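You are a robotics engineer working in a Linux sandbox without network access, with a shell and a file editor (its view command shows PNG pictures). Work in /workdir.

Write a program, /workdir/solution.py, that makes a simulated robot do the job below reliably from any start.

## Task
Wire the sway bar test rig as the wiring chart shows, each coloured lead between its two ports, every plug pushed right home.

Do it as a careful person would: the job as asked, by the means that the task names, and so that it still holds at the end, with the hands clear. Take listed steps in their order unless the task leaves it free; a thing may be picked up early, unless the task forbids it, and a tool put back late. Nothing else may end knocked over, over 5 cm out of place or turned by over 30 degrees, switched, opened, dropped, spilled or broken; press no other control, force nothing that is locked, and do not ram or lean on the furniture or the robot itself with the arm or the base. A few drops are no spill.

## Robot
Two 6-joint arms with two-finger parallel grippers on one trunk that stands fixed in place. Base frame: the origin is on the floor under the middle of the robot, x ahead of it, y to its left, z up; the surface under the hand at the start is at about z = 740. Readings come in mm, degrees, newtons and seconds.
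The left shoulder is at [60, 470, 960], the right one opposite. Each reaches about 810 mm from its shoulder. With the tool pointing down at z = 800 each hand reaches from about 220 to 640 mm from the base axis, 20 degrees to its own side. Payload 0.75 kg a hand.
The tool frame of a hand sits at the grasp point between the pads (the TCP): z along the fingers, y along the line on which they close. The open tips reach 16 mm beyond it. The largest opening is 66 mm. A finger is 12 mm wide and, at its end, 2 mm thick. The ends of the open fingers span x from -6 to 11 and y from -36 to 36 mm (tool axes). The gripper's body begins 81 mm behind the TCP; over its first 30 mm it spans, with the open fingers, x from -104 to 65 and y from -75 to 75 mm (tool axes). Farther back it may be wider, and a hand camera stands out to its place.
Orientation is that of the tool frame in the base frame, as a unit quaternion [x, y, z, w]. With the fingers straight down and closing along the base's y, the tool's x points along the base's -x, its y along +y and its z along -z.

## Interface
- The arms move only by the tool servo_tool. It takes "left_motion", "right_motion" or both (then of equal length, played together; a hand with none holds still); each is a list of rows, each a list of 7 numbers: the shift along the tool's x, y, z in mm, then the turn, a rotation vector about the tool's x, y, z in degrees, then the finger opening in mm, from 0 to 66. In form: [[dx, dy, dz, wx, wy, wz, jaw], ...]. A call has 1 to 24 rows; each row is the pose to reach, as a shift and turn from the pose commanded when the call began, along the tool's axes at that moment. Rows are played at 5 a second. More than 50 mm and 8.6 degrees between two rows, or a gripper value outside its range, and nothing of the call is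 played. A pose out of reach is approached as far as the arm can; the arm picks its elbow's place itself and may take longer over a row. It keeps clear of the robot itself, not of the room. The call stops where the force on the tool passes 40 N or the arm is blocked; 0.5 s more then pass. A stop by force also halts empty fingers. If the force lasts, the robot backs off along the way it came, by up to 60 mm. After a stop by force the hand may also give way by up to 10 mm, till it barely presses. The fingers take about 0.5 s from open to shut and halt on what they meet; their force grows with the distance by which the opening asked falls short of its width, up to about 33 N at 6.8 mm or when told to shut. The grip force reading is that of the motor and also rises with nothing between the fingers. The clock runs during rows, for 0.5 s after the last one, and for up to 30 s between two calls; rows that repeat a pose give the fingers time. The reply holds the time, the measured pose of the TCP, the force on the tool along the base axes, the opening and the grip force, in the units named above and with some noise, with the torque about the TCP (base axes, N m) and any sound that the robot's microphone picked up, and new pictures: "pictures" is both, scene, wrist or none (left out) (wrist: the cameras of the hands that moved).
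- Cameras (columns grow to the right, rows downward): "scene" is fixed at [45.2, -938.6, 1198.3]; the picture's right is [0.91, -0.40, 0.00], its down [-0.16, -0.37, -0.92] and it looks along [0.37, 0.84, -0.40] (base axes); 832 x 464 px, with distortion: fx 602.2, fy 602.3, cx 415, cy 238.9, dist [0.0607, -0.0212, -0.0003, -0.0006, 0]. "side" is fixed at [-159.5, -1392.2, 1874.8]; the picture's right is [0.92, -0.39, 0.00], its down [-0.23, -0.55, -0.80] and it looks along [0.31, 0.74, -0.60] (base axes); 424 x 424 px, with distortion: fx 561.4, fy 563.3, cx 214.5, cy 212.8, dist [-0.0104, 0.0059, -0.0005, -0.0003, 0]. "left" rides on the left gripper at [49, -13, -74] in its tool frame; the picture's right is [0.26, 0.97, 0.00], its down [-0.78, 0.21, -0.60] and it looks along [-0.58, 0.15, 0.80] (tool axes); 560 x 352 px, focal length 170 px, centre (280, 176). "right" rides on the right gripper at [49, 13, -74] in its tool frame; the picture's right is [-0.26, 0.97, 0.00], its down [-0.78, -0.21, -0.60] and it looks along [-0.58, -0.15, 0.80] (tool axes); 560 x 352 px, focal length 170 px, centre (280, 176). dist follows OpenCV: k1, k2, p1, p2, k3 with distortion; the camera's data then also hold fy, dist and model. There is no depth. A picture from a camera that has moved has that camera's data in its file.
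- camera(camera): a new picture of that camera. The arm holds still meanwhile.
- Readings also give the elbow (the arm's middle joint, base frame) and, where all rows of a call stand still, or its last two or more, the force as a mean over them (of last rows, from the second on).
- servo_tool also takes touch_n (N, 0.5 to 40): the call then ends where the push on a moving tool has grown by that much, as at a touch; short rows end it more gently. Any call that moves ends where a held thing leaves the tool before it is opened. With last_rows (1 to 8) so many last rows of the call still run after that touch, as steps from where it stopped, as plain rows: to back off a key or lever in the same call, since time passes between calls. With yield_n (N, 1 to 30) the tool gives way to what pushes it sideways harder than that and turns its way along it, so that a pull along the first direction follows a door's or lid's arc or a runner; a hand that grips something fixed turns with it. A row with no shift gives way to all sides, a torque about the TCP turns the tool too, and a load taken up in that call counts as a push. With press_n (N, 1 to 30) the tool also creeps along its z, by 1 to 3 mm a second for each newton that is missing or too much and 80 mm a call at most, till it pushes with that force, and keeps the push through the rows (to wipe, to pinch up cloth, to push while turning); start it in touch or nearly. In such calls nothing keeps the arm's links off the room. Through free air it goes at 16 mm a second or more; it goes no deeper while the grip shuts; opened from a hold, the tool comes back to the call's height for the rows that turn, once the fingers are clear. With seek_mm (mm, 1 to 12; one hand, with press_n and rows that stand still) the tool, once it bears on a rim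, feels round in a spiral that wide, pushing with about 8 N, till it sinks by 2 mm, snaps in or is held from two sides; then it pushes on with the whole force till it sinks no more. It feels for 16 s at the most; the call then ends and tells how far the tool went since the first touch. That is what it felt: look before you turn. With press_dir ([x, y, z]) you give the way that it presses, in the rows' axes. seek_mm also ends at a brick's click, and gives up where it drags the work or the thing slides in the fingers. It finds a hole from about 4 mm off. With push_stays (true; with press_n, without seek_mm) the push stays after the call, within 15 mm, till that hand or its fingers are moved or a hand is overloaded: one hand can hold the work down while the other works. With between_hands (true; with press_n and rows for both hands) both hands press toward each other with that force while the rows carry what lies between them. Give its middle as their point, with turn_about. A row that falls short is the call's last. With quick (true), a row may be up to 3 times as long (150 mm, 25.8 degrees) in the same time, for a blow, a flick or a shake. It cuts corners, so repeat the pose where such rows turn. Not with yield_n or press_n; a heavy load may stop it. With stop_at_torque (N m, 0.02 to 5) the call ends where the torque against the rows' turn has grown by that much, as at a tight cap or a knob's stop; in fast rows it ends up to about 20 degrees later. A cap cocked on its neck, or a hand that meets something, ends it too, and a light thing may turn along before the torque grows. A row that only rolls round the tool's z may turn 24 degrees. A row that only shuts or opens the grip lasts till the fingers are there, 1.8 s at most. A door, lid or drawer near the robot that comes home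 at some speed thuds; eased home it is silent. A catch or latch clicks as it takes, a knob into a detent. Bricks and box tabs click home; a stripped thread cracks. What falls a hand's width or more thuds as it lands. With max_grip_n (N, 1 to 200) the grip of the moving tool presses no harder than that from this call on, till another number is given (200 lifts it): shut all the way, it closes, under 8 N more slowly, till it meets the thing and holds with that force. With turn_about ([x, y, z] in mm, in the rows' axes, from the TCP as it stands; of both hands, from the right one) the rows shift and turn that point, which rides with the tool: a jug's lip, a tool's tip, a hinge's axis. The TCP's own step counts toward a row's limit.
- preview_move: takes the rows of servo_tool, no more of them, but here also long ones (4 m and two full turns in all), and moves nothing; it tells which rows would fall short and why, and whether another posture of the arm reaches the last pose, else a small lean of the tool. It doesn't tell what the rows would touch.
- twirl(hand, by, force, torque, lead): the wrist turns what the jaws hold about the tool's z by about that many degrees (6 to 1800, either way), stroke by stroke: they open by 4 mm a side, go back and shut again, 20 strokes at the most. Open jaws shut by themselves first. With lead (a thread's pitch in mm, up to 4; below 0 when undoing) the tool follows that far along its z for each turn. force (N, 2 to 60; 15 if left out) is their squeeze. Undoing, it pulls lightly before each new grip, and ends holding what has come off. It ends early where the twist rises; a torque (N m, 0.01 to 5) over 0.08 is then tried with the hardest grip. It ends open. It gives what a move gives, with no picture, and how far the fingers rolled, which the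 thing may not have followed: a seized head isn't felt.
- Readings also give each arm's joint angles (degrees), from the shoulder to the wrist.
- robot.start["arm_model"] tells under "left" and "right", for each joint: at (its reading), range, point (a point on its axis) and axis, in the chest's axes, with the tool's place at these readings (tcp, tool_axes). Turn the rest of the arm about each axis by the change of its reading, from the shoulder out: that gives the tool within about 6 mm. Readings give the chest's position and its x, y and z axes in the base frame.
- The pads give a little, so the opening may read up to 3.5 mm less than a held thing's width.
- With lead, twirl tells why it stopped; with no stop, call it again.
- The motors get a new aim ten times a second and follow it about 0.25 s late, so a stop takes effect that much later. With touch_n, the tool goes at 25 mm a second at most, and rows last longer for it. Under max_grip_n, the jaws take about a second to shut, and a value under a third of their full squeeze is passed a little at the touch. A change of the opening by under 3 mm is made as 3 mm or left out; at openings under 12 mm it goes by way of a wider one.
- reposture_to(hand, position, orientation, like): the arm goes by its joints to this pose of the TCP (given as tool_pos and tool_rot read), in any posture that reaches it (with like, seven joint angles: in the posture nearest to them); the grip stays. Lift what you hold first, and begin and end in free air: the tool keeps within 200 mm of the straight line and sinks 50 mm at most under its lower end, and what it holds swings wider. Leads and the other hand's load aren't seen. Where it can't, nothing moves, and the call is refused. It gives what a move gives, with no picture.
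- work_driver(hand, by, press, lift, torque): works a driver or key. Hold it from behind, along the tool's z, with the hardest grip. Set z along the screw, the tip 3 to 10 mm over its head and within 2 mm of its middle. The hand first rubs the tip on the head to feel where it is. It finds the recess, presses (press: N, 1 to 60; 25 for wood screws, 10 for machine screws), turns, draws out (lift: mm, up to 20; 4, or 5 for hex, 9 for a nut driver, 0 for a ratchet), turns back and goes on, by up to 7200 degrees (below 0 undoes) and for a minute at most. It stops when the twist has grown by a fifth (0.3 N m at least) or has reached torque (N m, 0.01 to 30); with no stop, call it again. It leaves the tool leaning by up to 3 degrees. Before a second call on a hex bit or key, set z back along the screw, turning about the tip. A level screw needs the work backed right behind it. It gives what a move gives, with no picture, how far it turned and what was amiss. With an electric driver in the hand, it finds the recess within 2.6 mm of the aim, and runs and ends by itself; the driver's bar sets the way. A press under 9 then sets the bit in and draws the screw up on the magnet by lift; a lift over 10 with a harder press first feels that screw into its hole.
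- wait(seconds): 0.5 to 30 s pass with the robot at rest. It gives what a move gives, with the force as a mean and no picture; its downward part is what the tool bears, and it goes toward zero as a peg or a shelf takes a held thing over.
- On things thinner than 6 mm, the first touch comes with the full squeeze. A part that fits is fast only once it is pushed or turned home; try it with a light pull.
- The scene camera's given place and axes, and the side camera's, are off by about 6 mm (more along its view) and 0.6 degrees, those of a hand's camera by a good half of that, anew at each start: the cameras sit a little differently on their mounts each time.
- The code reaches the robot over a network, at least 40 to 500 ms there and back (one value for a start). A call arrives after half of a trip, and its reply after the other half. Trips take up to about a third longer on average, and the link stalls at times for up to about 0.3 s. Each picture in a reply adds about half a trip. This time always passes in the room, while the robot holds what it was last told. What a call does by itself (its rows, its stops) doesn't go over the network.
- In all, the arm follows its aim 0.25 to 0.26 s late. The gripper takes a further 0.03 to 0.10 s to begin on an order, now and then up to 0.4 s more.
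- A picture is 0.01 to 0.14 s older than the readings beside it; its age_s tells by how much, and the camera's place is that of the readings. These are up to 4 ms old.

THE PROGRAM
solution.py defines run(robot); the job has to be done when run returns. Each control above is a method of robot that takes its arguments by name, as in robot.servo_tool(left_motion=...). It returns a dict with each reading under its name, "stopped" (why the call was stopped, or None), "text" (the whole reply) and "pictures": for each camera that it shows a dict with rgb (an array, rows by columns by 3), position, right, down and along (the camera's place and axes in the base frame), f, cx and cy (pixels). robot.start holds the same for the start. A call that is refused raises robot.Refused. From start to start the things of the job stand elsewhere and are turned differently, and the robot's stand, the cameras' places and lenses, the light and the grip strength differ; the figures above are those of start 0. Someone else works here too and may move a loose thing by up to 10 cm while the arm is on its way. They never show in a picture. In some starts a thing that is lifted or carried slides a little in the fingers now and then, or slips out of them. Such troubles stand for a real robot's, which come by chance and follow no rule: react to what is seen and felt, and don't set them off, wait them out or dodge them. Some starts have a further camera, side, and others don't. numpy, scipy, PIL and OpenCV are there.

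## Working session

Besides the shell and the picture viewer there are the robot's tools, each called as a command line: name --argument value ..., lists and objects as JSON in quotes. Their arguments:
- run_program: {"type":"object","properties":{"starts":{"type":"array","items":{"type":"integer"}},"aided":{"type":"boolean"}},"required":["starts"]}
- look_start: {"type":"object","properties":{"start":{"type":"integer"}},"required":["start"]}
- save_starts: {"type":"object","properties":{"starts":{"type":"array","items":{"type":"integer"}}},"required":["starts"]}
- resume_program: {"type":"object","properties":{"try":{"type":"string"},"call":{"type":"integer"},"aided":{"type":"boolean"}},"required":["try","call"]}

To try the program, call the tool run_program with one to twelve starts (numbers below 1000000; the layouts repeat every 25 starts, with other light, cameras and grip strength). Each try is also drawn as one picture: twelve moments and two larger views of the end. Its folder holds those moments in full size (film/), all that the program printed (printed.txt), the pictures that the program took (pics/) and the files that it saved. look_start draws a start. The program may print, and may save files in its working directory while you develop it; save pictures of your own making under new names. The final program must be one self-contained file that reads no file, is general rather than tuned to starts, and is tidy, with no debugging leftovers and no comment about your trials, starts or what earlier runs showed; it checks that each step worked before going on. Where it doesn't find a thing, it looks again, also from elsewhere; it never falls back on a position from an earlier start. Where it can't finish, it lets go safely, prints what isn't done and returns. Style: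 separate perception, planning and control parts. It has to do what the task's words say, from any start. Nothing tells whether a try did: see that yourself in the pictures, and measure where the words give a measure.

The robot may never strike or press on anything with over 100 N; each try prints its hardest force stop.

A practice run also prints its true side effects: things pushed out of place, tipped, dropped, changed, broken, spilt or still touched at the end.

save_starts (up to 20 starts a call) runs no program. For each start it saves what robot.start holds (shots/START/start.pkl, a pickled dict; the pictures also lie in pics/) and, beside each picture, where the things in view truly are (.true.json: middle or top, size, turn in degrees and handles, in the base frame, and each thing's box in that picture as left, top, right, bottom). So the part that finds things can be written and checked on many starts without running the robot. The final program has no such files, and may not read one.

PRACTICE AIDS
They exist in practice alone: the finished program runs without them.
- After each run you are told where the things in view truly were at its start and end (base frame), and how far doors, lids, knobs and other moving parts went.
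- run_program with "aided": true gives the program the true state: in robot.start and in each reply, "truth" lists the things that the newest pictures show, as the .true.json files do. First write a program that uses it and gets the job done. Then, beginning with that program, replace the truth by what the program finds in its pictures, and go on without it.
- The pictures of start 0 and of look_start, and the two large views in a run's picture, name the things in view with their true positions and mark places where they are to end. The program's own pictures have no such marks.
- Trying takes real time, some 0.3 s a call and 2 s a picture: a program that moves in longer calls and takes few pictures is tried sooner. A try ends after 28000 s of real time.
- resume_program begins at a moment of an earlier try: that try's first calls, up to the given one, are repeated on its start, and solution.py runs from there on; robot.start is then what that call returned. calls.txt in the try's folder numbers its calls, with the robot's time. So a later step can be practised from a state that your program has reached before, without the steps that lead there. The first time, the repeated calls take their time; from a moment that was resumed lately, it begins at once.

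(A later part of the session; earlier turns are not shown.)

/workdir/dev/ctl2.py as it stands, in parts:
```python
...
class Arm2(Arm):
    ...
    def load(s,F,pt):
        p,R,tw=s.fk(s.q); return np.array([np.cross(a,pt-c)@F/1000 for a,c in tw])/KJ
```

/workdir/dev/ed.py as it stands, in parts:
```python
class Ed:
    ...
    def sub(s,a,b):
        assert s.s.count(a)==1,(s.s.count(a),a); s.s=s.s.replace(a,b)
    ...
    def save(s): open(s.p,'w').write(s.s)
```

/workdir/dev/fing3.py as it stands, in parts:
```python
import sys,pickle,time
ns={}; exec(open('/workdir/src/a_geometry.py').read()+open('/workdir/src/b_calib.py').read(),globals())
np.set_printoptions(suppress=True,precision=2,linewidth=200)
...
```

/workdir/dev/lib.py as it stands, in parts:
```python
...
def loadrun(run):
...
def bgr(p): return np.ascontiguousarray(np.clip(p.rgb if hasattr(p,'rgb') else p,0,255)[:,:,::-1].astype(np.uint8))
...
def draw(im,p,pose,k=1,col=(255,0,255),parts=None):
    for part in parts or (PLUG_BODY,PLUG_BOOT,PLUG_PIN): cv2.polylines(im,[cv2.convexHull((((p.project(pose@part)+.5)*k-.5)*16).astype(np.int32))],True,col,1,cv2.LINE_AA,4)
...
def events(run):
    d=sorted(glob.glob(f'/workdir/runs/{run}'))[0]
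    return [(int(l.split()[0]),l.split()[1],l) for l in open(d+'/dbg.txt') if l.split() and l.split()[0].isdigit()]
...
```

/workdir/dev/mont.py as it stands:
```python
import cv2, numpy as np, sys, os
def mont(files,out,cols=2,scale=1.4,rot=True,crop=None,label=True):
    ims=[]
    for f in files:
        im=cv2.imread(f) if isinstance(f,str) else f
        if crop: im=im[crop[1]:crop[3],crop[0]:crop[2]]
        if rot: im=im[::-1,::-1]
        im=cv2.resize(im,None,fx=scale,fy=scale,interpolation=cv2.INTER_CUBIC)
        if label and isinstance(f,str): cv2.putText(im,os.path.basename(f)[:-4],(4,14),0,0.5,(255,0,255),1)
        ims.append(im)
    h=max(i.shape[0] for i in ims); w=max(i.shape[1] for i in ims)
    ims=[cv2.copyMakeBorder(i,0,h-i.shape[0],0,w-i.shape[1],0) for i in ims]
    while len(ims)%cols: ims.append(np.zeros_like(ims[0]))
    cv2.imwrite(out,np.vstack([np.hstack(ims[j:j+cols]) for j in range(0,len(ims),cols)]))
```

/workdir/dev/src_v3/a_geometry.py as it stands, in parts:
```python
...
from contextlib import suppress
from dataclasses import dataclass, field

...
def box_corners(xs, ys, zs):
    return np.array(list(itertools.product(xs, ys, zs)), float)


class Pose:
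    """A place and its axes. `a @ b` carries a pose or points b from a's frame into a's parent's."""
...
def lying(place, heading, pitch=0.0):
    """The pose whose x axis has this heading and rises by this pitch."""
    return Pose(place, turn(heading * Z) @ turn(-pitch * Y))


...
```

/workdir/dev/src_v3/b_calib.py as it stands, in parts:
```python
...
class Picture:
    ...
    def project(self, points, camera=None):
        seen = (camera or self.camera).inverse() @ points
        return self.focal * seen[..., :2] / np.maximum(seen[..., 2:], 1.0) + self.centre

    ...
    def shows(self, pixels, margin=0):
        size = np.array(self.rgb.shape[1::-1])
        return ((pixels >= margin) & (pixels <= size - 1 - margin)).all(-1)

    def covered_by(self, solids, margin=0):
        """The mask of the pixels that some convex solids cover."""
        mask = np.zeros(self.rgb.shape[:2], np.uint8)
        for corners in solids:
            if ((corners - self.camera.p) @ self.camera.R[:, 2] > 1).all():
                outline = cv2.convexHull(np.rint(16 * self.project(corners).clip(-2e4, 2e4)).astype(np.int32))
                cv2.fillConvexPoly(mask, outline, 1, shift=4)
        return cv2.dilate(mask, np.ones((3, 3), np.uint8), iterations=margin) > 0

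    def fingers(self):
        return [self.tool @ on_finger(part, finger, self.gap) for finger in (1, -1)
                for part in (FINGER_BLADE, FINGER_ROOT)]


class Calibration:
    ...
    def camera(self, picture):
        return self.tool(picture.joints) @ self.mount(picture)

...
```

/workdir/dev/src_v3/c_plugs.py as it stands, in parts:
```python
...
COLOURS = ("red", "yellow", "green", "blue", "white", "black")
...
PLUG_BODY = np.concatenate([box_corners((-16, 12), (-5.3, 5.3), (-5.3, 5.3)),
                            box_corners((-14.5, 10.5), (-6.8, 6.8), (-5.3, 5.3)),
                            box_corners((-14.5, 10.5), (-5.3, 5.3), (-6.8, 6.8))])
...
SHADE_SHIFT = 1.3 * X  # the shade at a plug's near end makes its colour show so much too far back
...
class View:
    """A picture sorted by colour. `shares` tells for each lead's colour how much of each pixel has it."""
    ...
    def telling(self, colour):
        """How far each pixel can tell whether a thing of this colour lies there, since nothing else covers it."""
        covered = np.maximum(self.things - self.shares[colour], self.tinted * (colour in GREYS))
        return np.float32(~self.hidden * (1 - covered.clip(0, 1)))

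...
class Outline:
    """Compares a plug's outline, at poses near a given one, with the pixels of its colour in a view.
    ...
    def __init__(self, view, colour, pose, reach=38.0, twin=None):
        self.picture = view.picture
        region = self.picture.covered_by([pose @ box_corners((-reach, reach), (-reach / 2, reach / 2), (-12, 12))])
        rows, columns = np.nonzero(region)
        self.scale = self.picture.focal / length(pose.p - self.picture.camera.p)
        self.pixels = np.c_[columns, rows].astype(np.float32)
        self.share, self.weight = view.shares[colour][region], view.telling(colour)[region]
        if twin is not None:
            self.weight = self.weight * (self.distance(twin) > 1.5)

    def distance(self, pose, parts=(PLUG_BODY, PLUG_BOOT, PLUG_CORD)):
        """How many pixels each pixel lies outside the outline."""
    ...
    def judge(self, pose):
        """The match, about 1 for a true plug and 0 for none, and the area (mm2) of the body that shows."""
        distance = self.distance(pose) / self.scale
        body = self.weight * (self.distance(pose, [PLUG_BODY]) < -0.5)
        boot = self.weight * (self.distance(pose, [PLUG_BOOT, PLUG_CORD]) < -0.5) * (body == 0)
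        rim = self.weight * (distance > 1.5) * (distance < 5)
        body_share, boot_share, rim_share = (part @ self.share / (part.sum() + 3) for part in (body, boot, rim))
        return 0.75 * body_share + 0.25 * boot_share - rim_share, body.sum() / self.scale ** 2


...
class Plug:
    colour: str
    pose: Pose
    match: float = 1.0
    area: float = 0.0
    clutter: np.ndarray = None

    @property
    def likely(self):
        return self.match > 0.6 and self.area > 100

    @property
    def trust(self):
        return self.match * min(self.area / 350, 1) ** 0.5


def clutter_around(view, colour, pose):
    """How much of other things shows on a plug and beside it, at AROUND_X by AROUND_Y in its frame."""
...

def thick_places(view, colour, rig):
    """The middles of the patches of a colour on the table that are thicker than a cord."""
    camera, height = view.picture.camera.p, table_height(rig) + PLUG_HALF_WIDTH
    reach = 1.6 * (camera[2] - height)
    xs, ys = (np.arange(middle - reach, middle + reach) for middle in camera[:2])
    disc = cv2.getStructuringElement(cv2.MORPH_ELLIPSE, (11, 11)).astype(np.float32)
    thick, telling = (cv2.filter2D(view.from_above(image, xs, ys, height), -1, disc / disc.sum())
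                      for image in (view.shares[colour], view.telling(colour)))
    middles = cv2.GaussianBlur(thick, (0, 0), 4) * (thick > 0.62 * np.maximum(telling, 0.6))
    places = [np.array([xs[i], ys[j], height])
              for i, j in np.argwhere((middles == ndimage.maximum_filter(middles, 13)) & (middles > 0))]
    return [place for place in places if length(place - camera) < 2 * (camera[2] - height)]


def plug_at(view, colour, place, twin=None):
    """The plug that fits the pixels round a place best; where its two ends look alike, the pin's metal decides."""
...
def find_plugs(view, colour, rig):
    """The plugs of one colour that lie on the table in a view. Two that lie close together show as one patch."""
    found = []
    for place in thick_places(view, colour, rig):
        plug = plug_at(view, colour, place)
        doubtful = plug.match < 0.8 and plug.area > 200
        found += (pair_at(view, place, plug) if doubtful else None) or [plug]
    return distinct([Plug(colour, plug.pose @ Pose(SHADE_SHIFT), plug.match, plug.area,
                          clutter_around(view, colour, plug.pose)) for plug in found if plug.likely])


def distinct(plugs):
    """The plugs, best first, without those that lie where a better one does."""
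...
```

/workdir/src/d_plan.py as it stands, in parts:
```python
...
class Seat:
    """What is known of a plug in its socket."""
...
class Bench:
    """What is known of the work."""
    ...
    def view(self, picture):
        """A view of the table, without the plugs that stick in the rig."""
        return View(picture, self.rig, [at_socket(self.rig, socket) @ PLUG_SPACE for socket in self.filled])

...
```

View /workdir/pics/a.png

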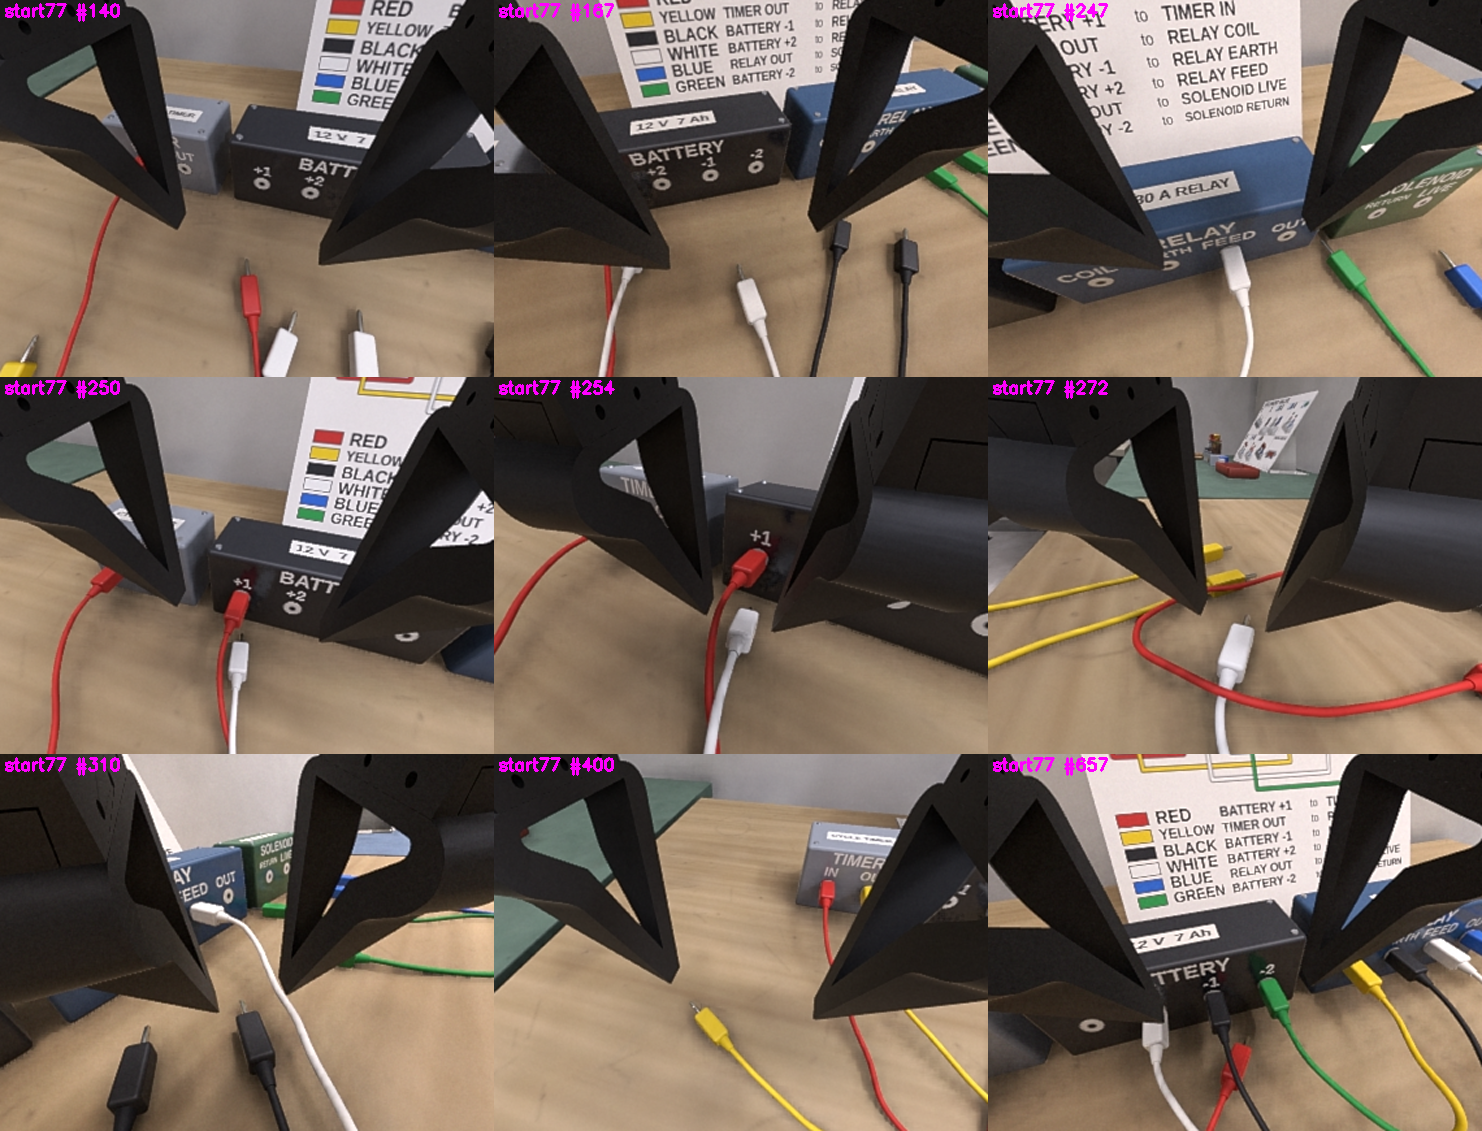

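```bash
cd /workdir; cat > dev/t14.py <<'EOF'
from lib import *
# t14.py run:colour:calls ... : raw candidates
ims=[]
for a in sys.argv[1:]:
    run,colour,calls=a.split(':'); P,rig,cal,log=loadrun(run)
    for c in map(int,calls.split(',')):
        p=[p for p in P if p.call<=c][-1]; v=View(p,rig)
        for place in thick_places(v,colour,rig):
            q=plug_at(v,colour,place); o=Outline(v,colour,q.pose)
            d=o.distance(q.pose)/o.scale; body=o.weight*(o.distance(q.pose,[PLUG_BODY])<-.5); rim=o.weight*(d>1.5)*(d<5)
            print(run,p.call,q.pose.p[:2].round(),round(q.pose.heading),'match %.2f area %d body %.2f rim %.2f'%(q.match,q.area,body@o.share/(body.sum()+3),rim@o.share/(rim.sum()+3)))
            big=cv2.resize(bgr(p),None,fx=3,fy=3,interpolation=cv2.INTER_CUBIC); draw(big,p,q.pose,3)
            k=np.rint(p.project(q.pose.p)).astype(int)*3+300; big=cv2.copyMakeBorder(big,300,300,300,300,0)[k[1]-110:k[1]+110,k[0]-110:k[0]+110][::-1,::-1].copy(); cv2.putText(big,'%s %d %.2f'%(run[-2:],p.call,q.match),(4,16),0,.55,(255,0,255),2); ims.append(big)
mont(ims,'/workdir/pics/a.png',6,1,rot=False)
EOF
python3 dev/t14.py 022_start79:yellow:326,334,336 022_start80:yellow:378,380,383,392 022_start82:yellow:369,378,380,560
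```

```text
022_start79 325 [316.  37.] 155 match 0.30 area 720 body 0.60 rim 0.39
022_start79 325 [352.  12.] -44 match 0.50 area 529 body 0.94 rim 0.45
022_start79 325 [365.  88.] -152 match 0.48 area 513 body 0.47 rim 0.07
022_start79 325 [361.  17.] -177 match 0.12 area 471 body 0.67 rim 0.48
022_start79 333 [313.  36.] 151 match 0.45 area 1131 body 0.66 rim 0.28
022_start79 333 [352.  13.] -31 match 0.29 area 936 body 0.97 rim 0.68
022_start79 333 [375.  93.] 26 match 0.54 area 421 body 0.52 rim 0.08
022_start79 333 [404. 105.] 29 match 0.49 area 427 body 0.48 rim 0.10
022_start79 333 [437. 128.] -154 match 0.45 area 360 body 0.46 rim 0.11
022_start79 333 [457. 138.] -160 match 0.48 area 335 body 0.51 rim 0.12
022_start79 333 [500. 153.] 17 match 0.53 area 302 body 0.62 rim 0.15
022_start79 333 [515. 156.] 13 match 0.60 area 331 body 0.64 rim 0.10
022_start79 336 [321.  34.] -24 match 0.26 area 1110 body 0.58 rim 0.41
022_start79 336 [337.  59.] -110 match 0.25 area 1004 body 0.41 rim 0.12
022_start79 336 [351.  11.] -44 match 0.52 area 691 body 0.99 rim 0.47
022_start79 336 [372.  94.] 31 match 0.40 area 990 body 0.44 rim 0.14
022_start79 336 [361.  17.] -174 match 0.00 area 628 body 0.64 rim 0.58
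022_start79 336 [388.  97.] -138 match 0.42 area 864 body 0.43 rim 0.13
022_start79 336 [436. 128.] -19 match 0.27 area 555 body 0.46 rim 0.08
022_start80 377 [316.  48.] 154 match 0.34 area 755 body 0.59 rim 0.34
022_start80 377 [349.  22.] -49 match 0.66 area 542 body 0.99 rim 0.33
022_start80 377 [369.  83.] 41 match 0.48 area 465 body 0.50 rim 0.08
022_start80 377 [362.  42.] -167 match 0.27 area 487 body 0.46 rim 0.22
022_start80 377 [392.  32.] 40 match 0.33 area 417 body 0.47 rim 0.13
022_start80 380 [320.  46.] -25 match 0.30 area 725 body 0.58 rim 0.20
022_start80 380 [349.  22.] -47 match 0.61 area 517 body 0.99 rim 0.38
022_start80 380 [376.  87.] 33 match 0.43 area 453 body 0.41 rim 0.09
022_start80 380 [388.  42.] -3 match 0.43 area 448 body 0.48 rim 0.15
022_start80 382 [315.  50.] 151 match 0.47 area 755 body 0.63 rim 0.24
022_start80 382 [347.  26.] -44 match 0.61 area 479 body 0.99 rim 0.38
022_start80 382 [348.  25.] -44 match 0.61 area 470 body 0.99 rim 0.37
022_start80 382 [384.  91.] 30 match 0.37 area 1056 body 0.34 rim 0.10
022_start80 382 [382.  37.] -7 match 0.37 area 351 body 0.50 rim 0.22
022_start80 382 [401.  98.] 29 match 0.34 area 1406 body 0.36 rim 0.14
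022_start80 382 [449. 140.] 45 match 0.39 area 883 body 0.43 rim 0.15
022_start80 392 [330.  61.] -41 match 0.20 area 763 body 0.56 rim 0.29
022_start80 392 [349.  32.] -66 match 0.56 area 548 body 0.99 rim 0.44
022_start80 392 [357.  72.] -144 match 0.41 area 599 body 0.45 rim 0.09
022_start80 392 [392.  39.] -21 match 0.37 area 462 body 0.47 rim 0.16
022_start82 369 [325.  30.] -26 match 0.23 area 677 body 0.56 rim 0.28
022_start82 369 [341.  90.] 59 match 0.37 area 614 body 0.44 rim 0.11
022_start82 369 [349.  17.] 150 match 0.44 area 531 body 0.95 rim 0.40
022_start82 369 [355.  95.] -155 match 0.46 area 528 body 0.46 rim 0.11
022_start82 369 [400. 114.] 18 match 0.46 area 260 body 0.45 rim 0.10
022_start82 377 [331.  30.] -11 match 0.34 area 1098 body 0.68 rim 0.36
022_start82 377 [337.  85.] -148 match 0.35 area 596 body 0.42 rim 0.15
022_start82 377 [346.  19.] 140 match 0.38 area 976 body 0.98 rim 0.55
022_start82 377 [379. 103.] 17 match 0.54 area 458 body 0.51 rim 0.08
022_start82 377 [413. 121.] 29 match 0.47 area 408 body 0.44 rim 0.09
022_start82 377 [457. 142.] -163 match 0.46 area 347 body 0.47 rim 0.12
022_start82 377 [516. 157.] 11 match 0.63 area 346 body 0.67 rim 0.09
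022_start82 380 [318.  32.] 160 match 0.15 area 1022 body 0.55 rim 0.51
022_start82 380 [340.  89.] -150 match 0.37 area 1231 body 0.40 rim 0.15
022_start82 380 [349.  17.] 151 match 0.48 area 676 body 0.98 rim 0.39
022_start82 380 [356.  95.] -152 match 0.40 area 1046 body 0.43 rim 0.14
022_start82 380 [405. 123.] 32 match 0.35 area 1121 body 0.38 rim 0.14
022_start82 380 [427. 138.] 37 match 0.38 area 1074 body 0.41 rim 0.15
```

View /workdir/pics/a.png

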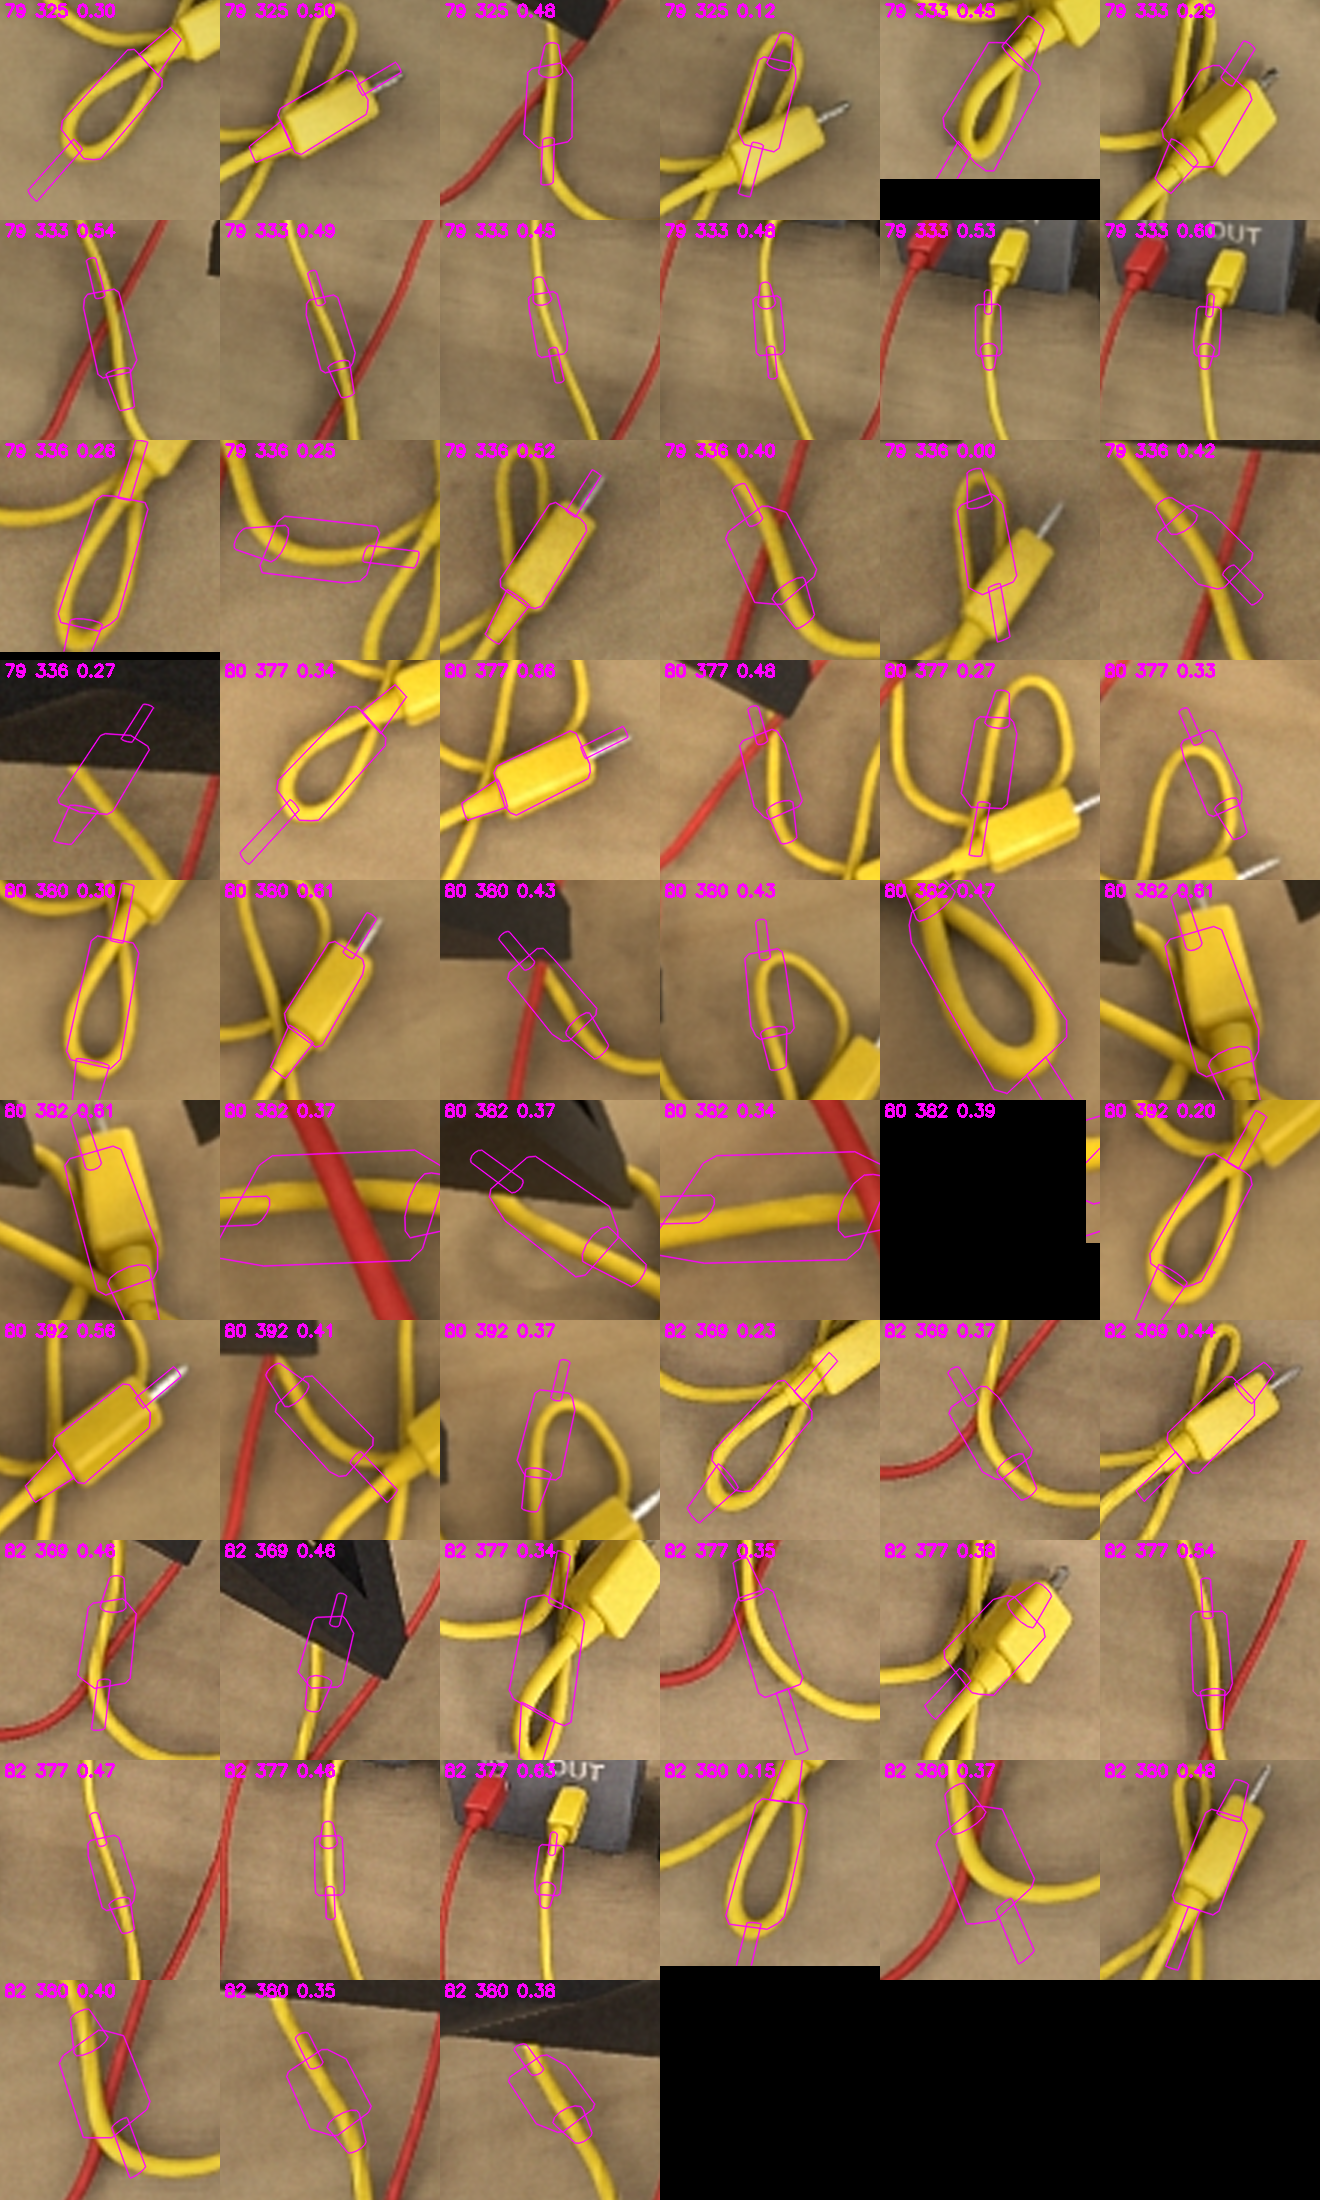

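```bash
cd /workdir; cat > dev/t15.py <<'EOF'
from lib import *
W='red yellow red white black green yellow black white blue green blue'.split()
cv2.setNumThreads(1)
for run in sys.argv[1:]:
    P,rig,cal,log=loadrun(run); ev=events(run); seated={}; out=[]
    for c,k,l in ev:
        if k=='seated': seated.setdefault(int(l.split()[2]),c)
    for p in P[21:]:
        b=Bench(rig,W); b.filled={s:Seat() for s,c in seated.items() if c<=p.call}
        if len(b.filled)==12: break
        v=b.view(p)
        for colour in filter(b.empty,COLOURS):
            for place in thick_places(v,colour,rig):
                q=plug_at(v,colour,place); o=Outline(v,colour,q.pose)
                d=o.distance(q.pose)/o.scale; body=o.weight*(o.distance(q.pose,[PLUG_BODY])<-.5); rim=o.weight*(d>1.5)*(d<5)
                big=cv2.resize(bgr(p),None,fx=2,fy=2,interpolation=cv2.INTER_CUBIC); draw(big,p,q.pose,2)
                k=np.rint(p.project(q.pose.p)).astype(int).clip(0,[560,352])*2+300; big=cv2.copyMakeBorder(big,300,300,300,300,0)[k[1]-65:k[1]+65,k[0]-65:k[0]+65][::-1,::-1].copy()
                out.append(dict(run=run,call=p.call,colour=colour,p=q.pose.p,match=q.match,area=q.area,body=body@o.share/(body.sum()+3),rim=rim@o.share/(rim.sum()+3),im=big))
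    pickle.dump(out,open('/workdir/dev/cand_%s.pkl'%run,'wb')); print(run,len(out),flush=True)
EOF
export OMP_NUM_THREADS=1 OPENBLAS_NUM_THREADS=1; (timeout 560 python3 dev/t15.py 022_start77 022_start81 022_start86 021_start57 &  timeout 560 python3 dev/t15.py 022_start80 022_start101 022_start82 021_start61; wait)
```

```text
022_start80 540
022_start77 679
022_start101 392
022_start81 441
022_start86 415
022_start82 477
021_start57 565
021_start61 980
```

```bash
cd /workdir; cat > dev/t16.py <<'EOF'
from lib import *
C=[c for f in sorted(glob.glob('/workdir/dev/cand_*.pkl')) for c in pickle.load(open(f,'rb')) if c['area']>100]
print(len(C))
H,_,_=np.histogram2d([c['body'] for c in C],[c['match'] for c in C],[[0,.5,.6,.65,.7,.75,.8,.85,.9,1.01],[-1,.3,.4,.5,.6,.65,.7,.8,1.01]]); print(H.astype(int))
sel=[c for c in C if eval(sys.argv[1],dict(c))]; sel.sort(key=lambda c:c['body']); print(len(sel))
ims=[]
for c in [sel[i] for i in np.unique(np.linspace(0,len(sel)-1,88).astype(int))]:
    im=c['im'].copy(); cv2.putText(im,'%s b%.2f m%.2f'%(c['colour'][:3],c['body'],c['match']),(2,12),0,.42,(255,255,0),1); cv2.putText(im,'%s %d a%d'%(c['run'][-2:],c['call'],c['area']),(2,125),0,.42,(255,255,0),1); ims.append(im)
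mont(ims,'/workdir/pics/a.png',11,1,rot=False)
EOF
python3 dev/t16.py "(match>0.6 and body<0.8) or (match<=0.6 and body>0.8)"
```

```text
4447
[[ 320  582  504   62    0    0    0    0]
 [  41   54  134  106    4    0    0    0]
 [   8   15   30   42   10    6    0    0]
 [   7   11   32   31    9    6    4    0]
 [   2    4   18   20    6   14   16    0]
 [   3    6    9   26    7   16   26    7]
 [   1    2    4   13   12    4   21   20]
 [   0    1    5   14    8    9   21   73]
 [ 407   14   17   22   27   42  129 1383]]
631
```

View /workdir/pics/a.png

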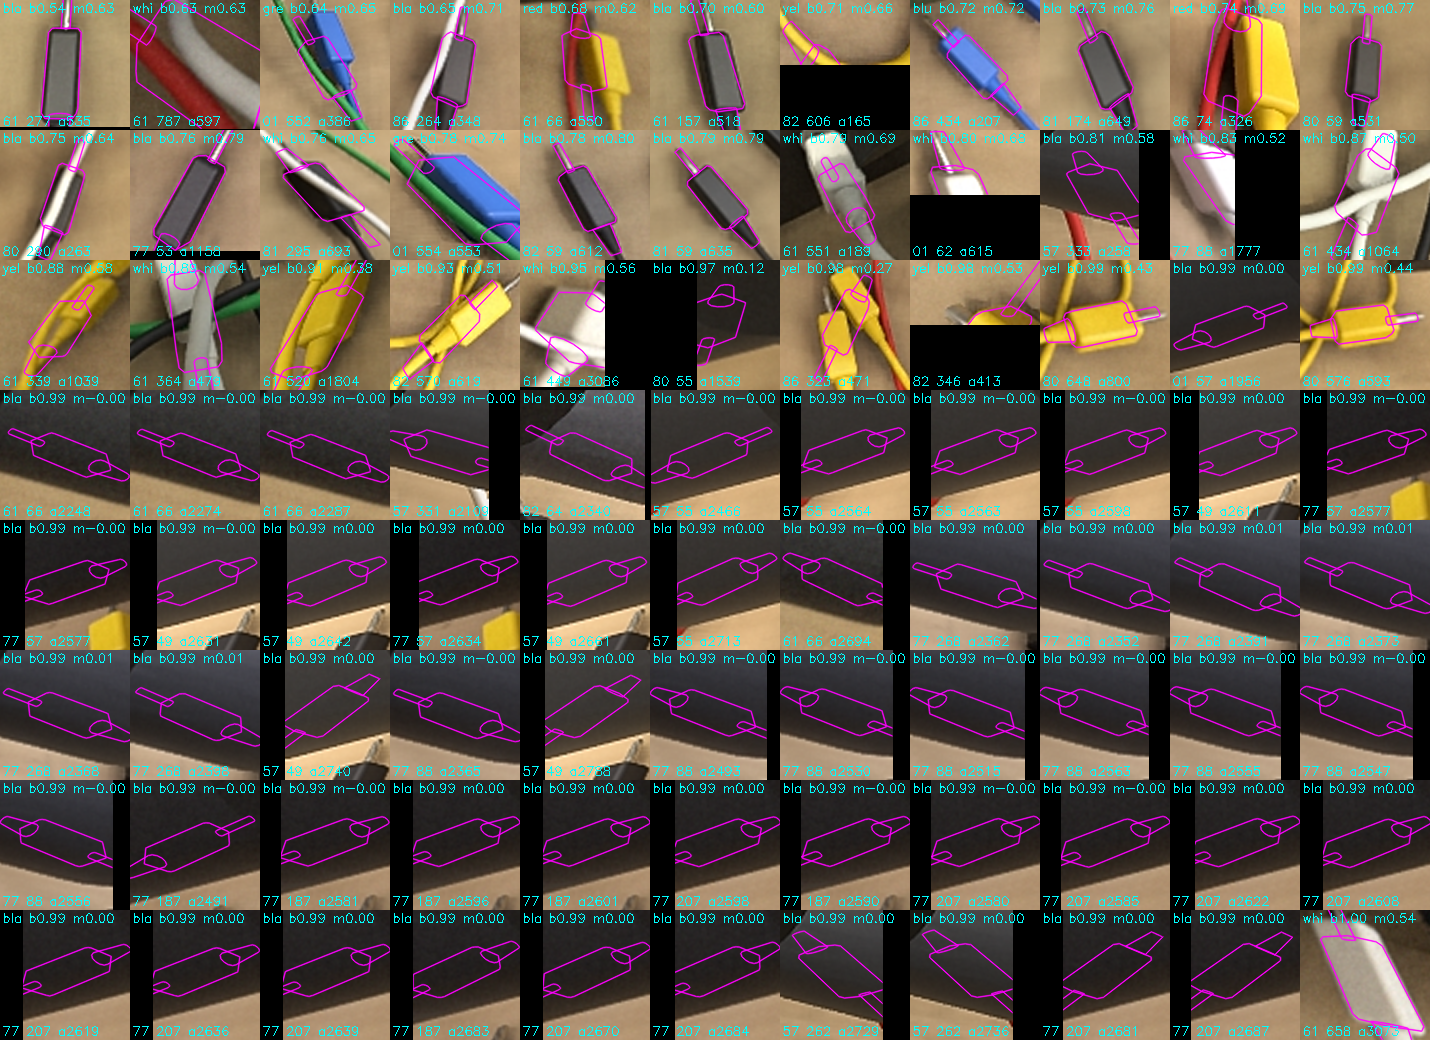

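```bash
cd /workdir; cat > dev/t17.py <<'EOF'
from lib import *
ims=[]
for run,calls in (('022_start77',(88,187,254)),('021_start57',(55,262,438))):
    P,rig,cal,log=loadrun(run)
    for c in calls:
        p=[p for p in P if p.call<=c][-1]; im=bgr(p); m=p.covered_by(p.fingers(),1)
        im[m]=im[m]*0.5+np.array([120,0,120]); cv2.putText(im,'%s %d %d'%(p.side,p.call,p.gap),(4,16),0,.55,(255,255,0),2); ims.append(im)
mont(ims,'/workdir/pics/a.png',3,1,rot=False)
EOF
python3 dev/t17.py
```

```text
(no output)
```

View /workdir/pics/a.png

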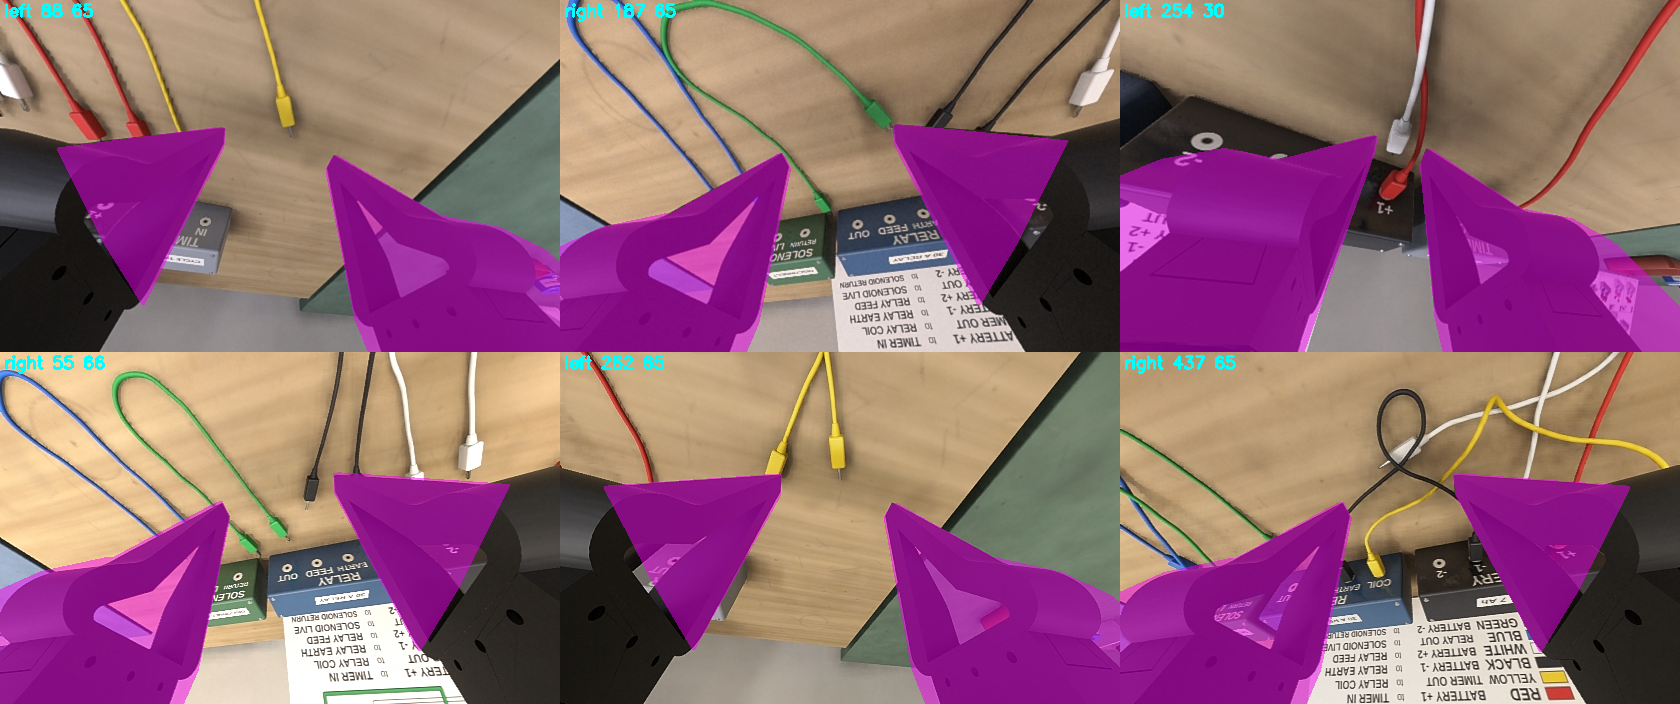

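```bash
cd /workdir/dev; cat > e7d.py <<'EOF'
from ed import Ed
e = Ed('a_geometry.py')
e.sub('from dataclasses import dataclass, field', 'from dataclasses import dataclass, field, replace')
e.save()

e = Ed('b_calib.py')
e.sub('''            if ((corners - self.camera.p) @ self.camera.R[:, 2] > 1).all():
                outline = cv2.convexHull(np.rint(16 * self.project(corners).clip(-2e4, 2e4)).astype(np.int32))
''', '''            points = np.linspace(corners[:, None], corners, 9).reshape(-1, 3)
            points = points[(points - self.camera.p) @ self.camera.R[:, 2] > 3]
            if len(points):
                outline = cv2.convexHull(np.rint(16 * self.project(points).clip(-2e4, 2e4)).astype(np.int32))
''')
e.save()

e = Ed('c_plugs.py')
e.sub('''        self.share, self.weight = view.shares[colour][region], view.telling(colour)[region]
''', '''        self.share, self.weight = view.shares[colour][region], view.telling(colour)[region]
        self.least_body_share = 0.6 if colour == "black" else 0.85  # the gloss on a black plug hides its colour
''')
e.sub('''        return 0.75 * body_share + 0.25 * boot_share - rim_share, body.sum() / self.scale ** 2
''', '''        match = 0.25 * boot_share - 0.5 * max(0, self.least_body_share - body_share)
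        alone, on_its_cord = 0.75 * body_share - rim_share, 0.55 * body_share - 0.25 * rim_share
        return match + max(alone, on_its_cord), body.sum() / self.scale ** 2
''')
e.sub('''    clutter: np.ndarray = None
''', '''    clutter: np.ndarray = None
    cord: tuple = ()  # places on its cord, as `follow_cord` gives them
''')
e.sub('''def thick_places(''', '''def follow_cord(view, colour, pose):
    """Places along a plug's cord as far as it shows.

    Each has a pose with x toward the plug, the way from the plug's middle, and how much hides or crowds the cord there.
    """
    def sample(image, places):
        return view.picture.sample(np.float32(image), view.picture.project(places))

    step, bends, own = 6.0, np.radians([0, 10, -10, 22, -22]), view.shares[colour]
    gain = own + 0.4 * (1 - view.telling(colour)) - 0.45
    ways, angles, scores = (pose @ (-30, 0, -3))[None, None], np.radians([pose.heading + 180]), np.zeros(1)
    for _ in range(26):
        angles = angles[:, None] + bends
        ends = ways[:, -1:] + step * np.dstack([np.cos(angles), np.sin(angles), 0 * angles])
        scores = scores[:, None] + sample(gain, ends) - 1.5 * bends ** 2
        best = np.unravel_index(np.argsort(-scores, axis=None)[:150], scores.shape)
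        ways, angles, scores = np.concatenate([ways[best[0]], ends[best][:, None]], 1), angles[best], scores[best]
    way, places = ways[0], []
    for i in range(1, np.cumsum(sample(gain, way[None])).argmax()):
        place = lying(way[i], np.degrees(np.arctan2(*(way[i - 1] - way[i + 1])[1::-1])))
        beside = sample(view.things + view.hidden, place @ box_corners(range(-9, 10, 3), (-13, -10, -7, 7, 10, 13), [0])[None])
        places.append((place, 30 + step * i, 1 - sample(own, way[None, i - 1:i + 2]).min() + 4 * beside.mean()))
    return places


def thick_places(''')
e.sub('''    return distinct([Plug(colour, plug.pose @ Pose(SHADE_SHIFT), plug.match, plug.area,
                          clutter_around(view, colour, plug.pose)) for plug in found if plug.likely])
''', '''    return [replace(plug, pose=plug.pose @ Pose(SHADE_SHIFT), clutter=clutter_around(view, colour, plug.pose),
                    cord=follow_cord(view, colour, plug.pose)) for plug in distinct([one for one in found if one.likely])]
''')
e.save()
EOF
python3 e7d.py; cat > t18.py <<'EOF'
from lib import *
W='red yellow red white black green yellow black white blue green blue'.split()
ims=[]
for a in sys.argv[1:]:
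    run,calls=a.split(':'); P,rig,cal,log=loadrun(run); ev=events(run); seated={}
    for c,k,l in ev:
        if k=='seated': seated.setdefault(int(l.split()[2]),c)
    for c in map(int,calls.split(',')):
        p=[p for p in P if p.call<=c][-1]; b=Bench(rig,W); b.filled={s:Seat() for s,k in seated.items() if k<=p.call}
        if (run[-2:],c)==('77',657): del b.filled[2]
        v=b.view(p); t=time.time(); im=bgr(p); im[v.hidden]=im[v.hidden]*0.6+np.array([50,0,50]); im=cv2.resize(im,None,fx=2,fy=2,interpolation=cv2.INTER_CUBIC)
        for colour in filter(b.empty,COLOURS):
            for q in find_plugs(v,colour,rig):
                draw(im,p,q.pose,2); cv2.putText(im,'%.2f'%q.match,tuple(np.rint(p.project(q.pose.p)*2+14).astype(int).tolist()),0,.45,(255,255,0),1)
                for pl,s,cl in q.cord: cv2.circle(im,tuple(np.rint(p.project(pl.p)*2+.5).astype(int).tolist()),3,(255,255,0) if cl<.25 else (255,0,255) if cl<.8 else (0,0,0),-1)
        im=im[:440,200:920].copy(); cv2.putText(im,'%s %d %.1fs'%(run[-2:],p.call,time.time()-t),(4,16),0,.55,(255,0,255),2); ims.append(im)
mont(ims,'/workdir/pics/a.png',2,1,rot=False)
EOF
python3 t18.py 022_start77:250,657 022_start79:326 021_start57:437,486 022_start80:290
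```

```text
(no output)
```

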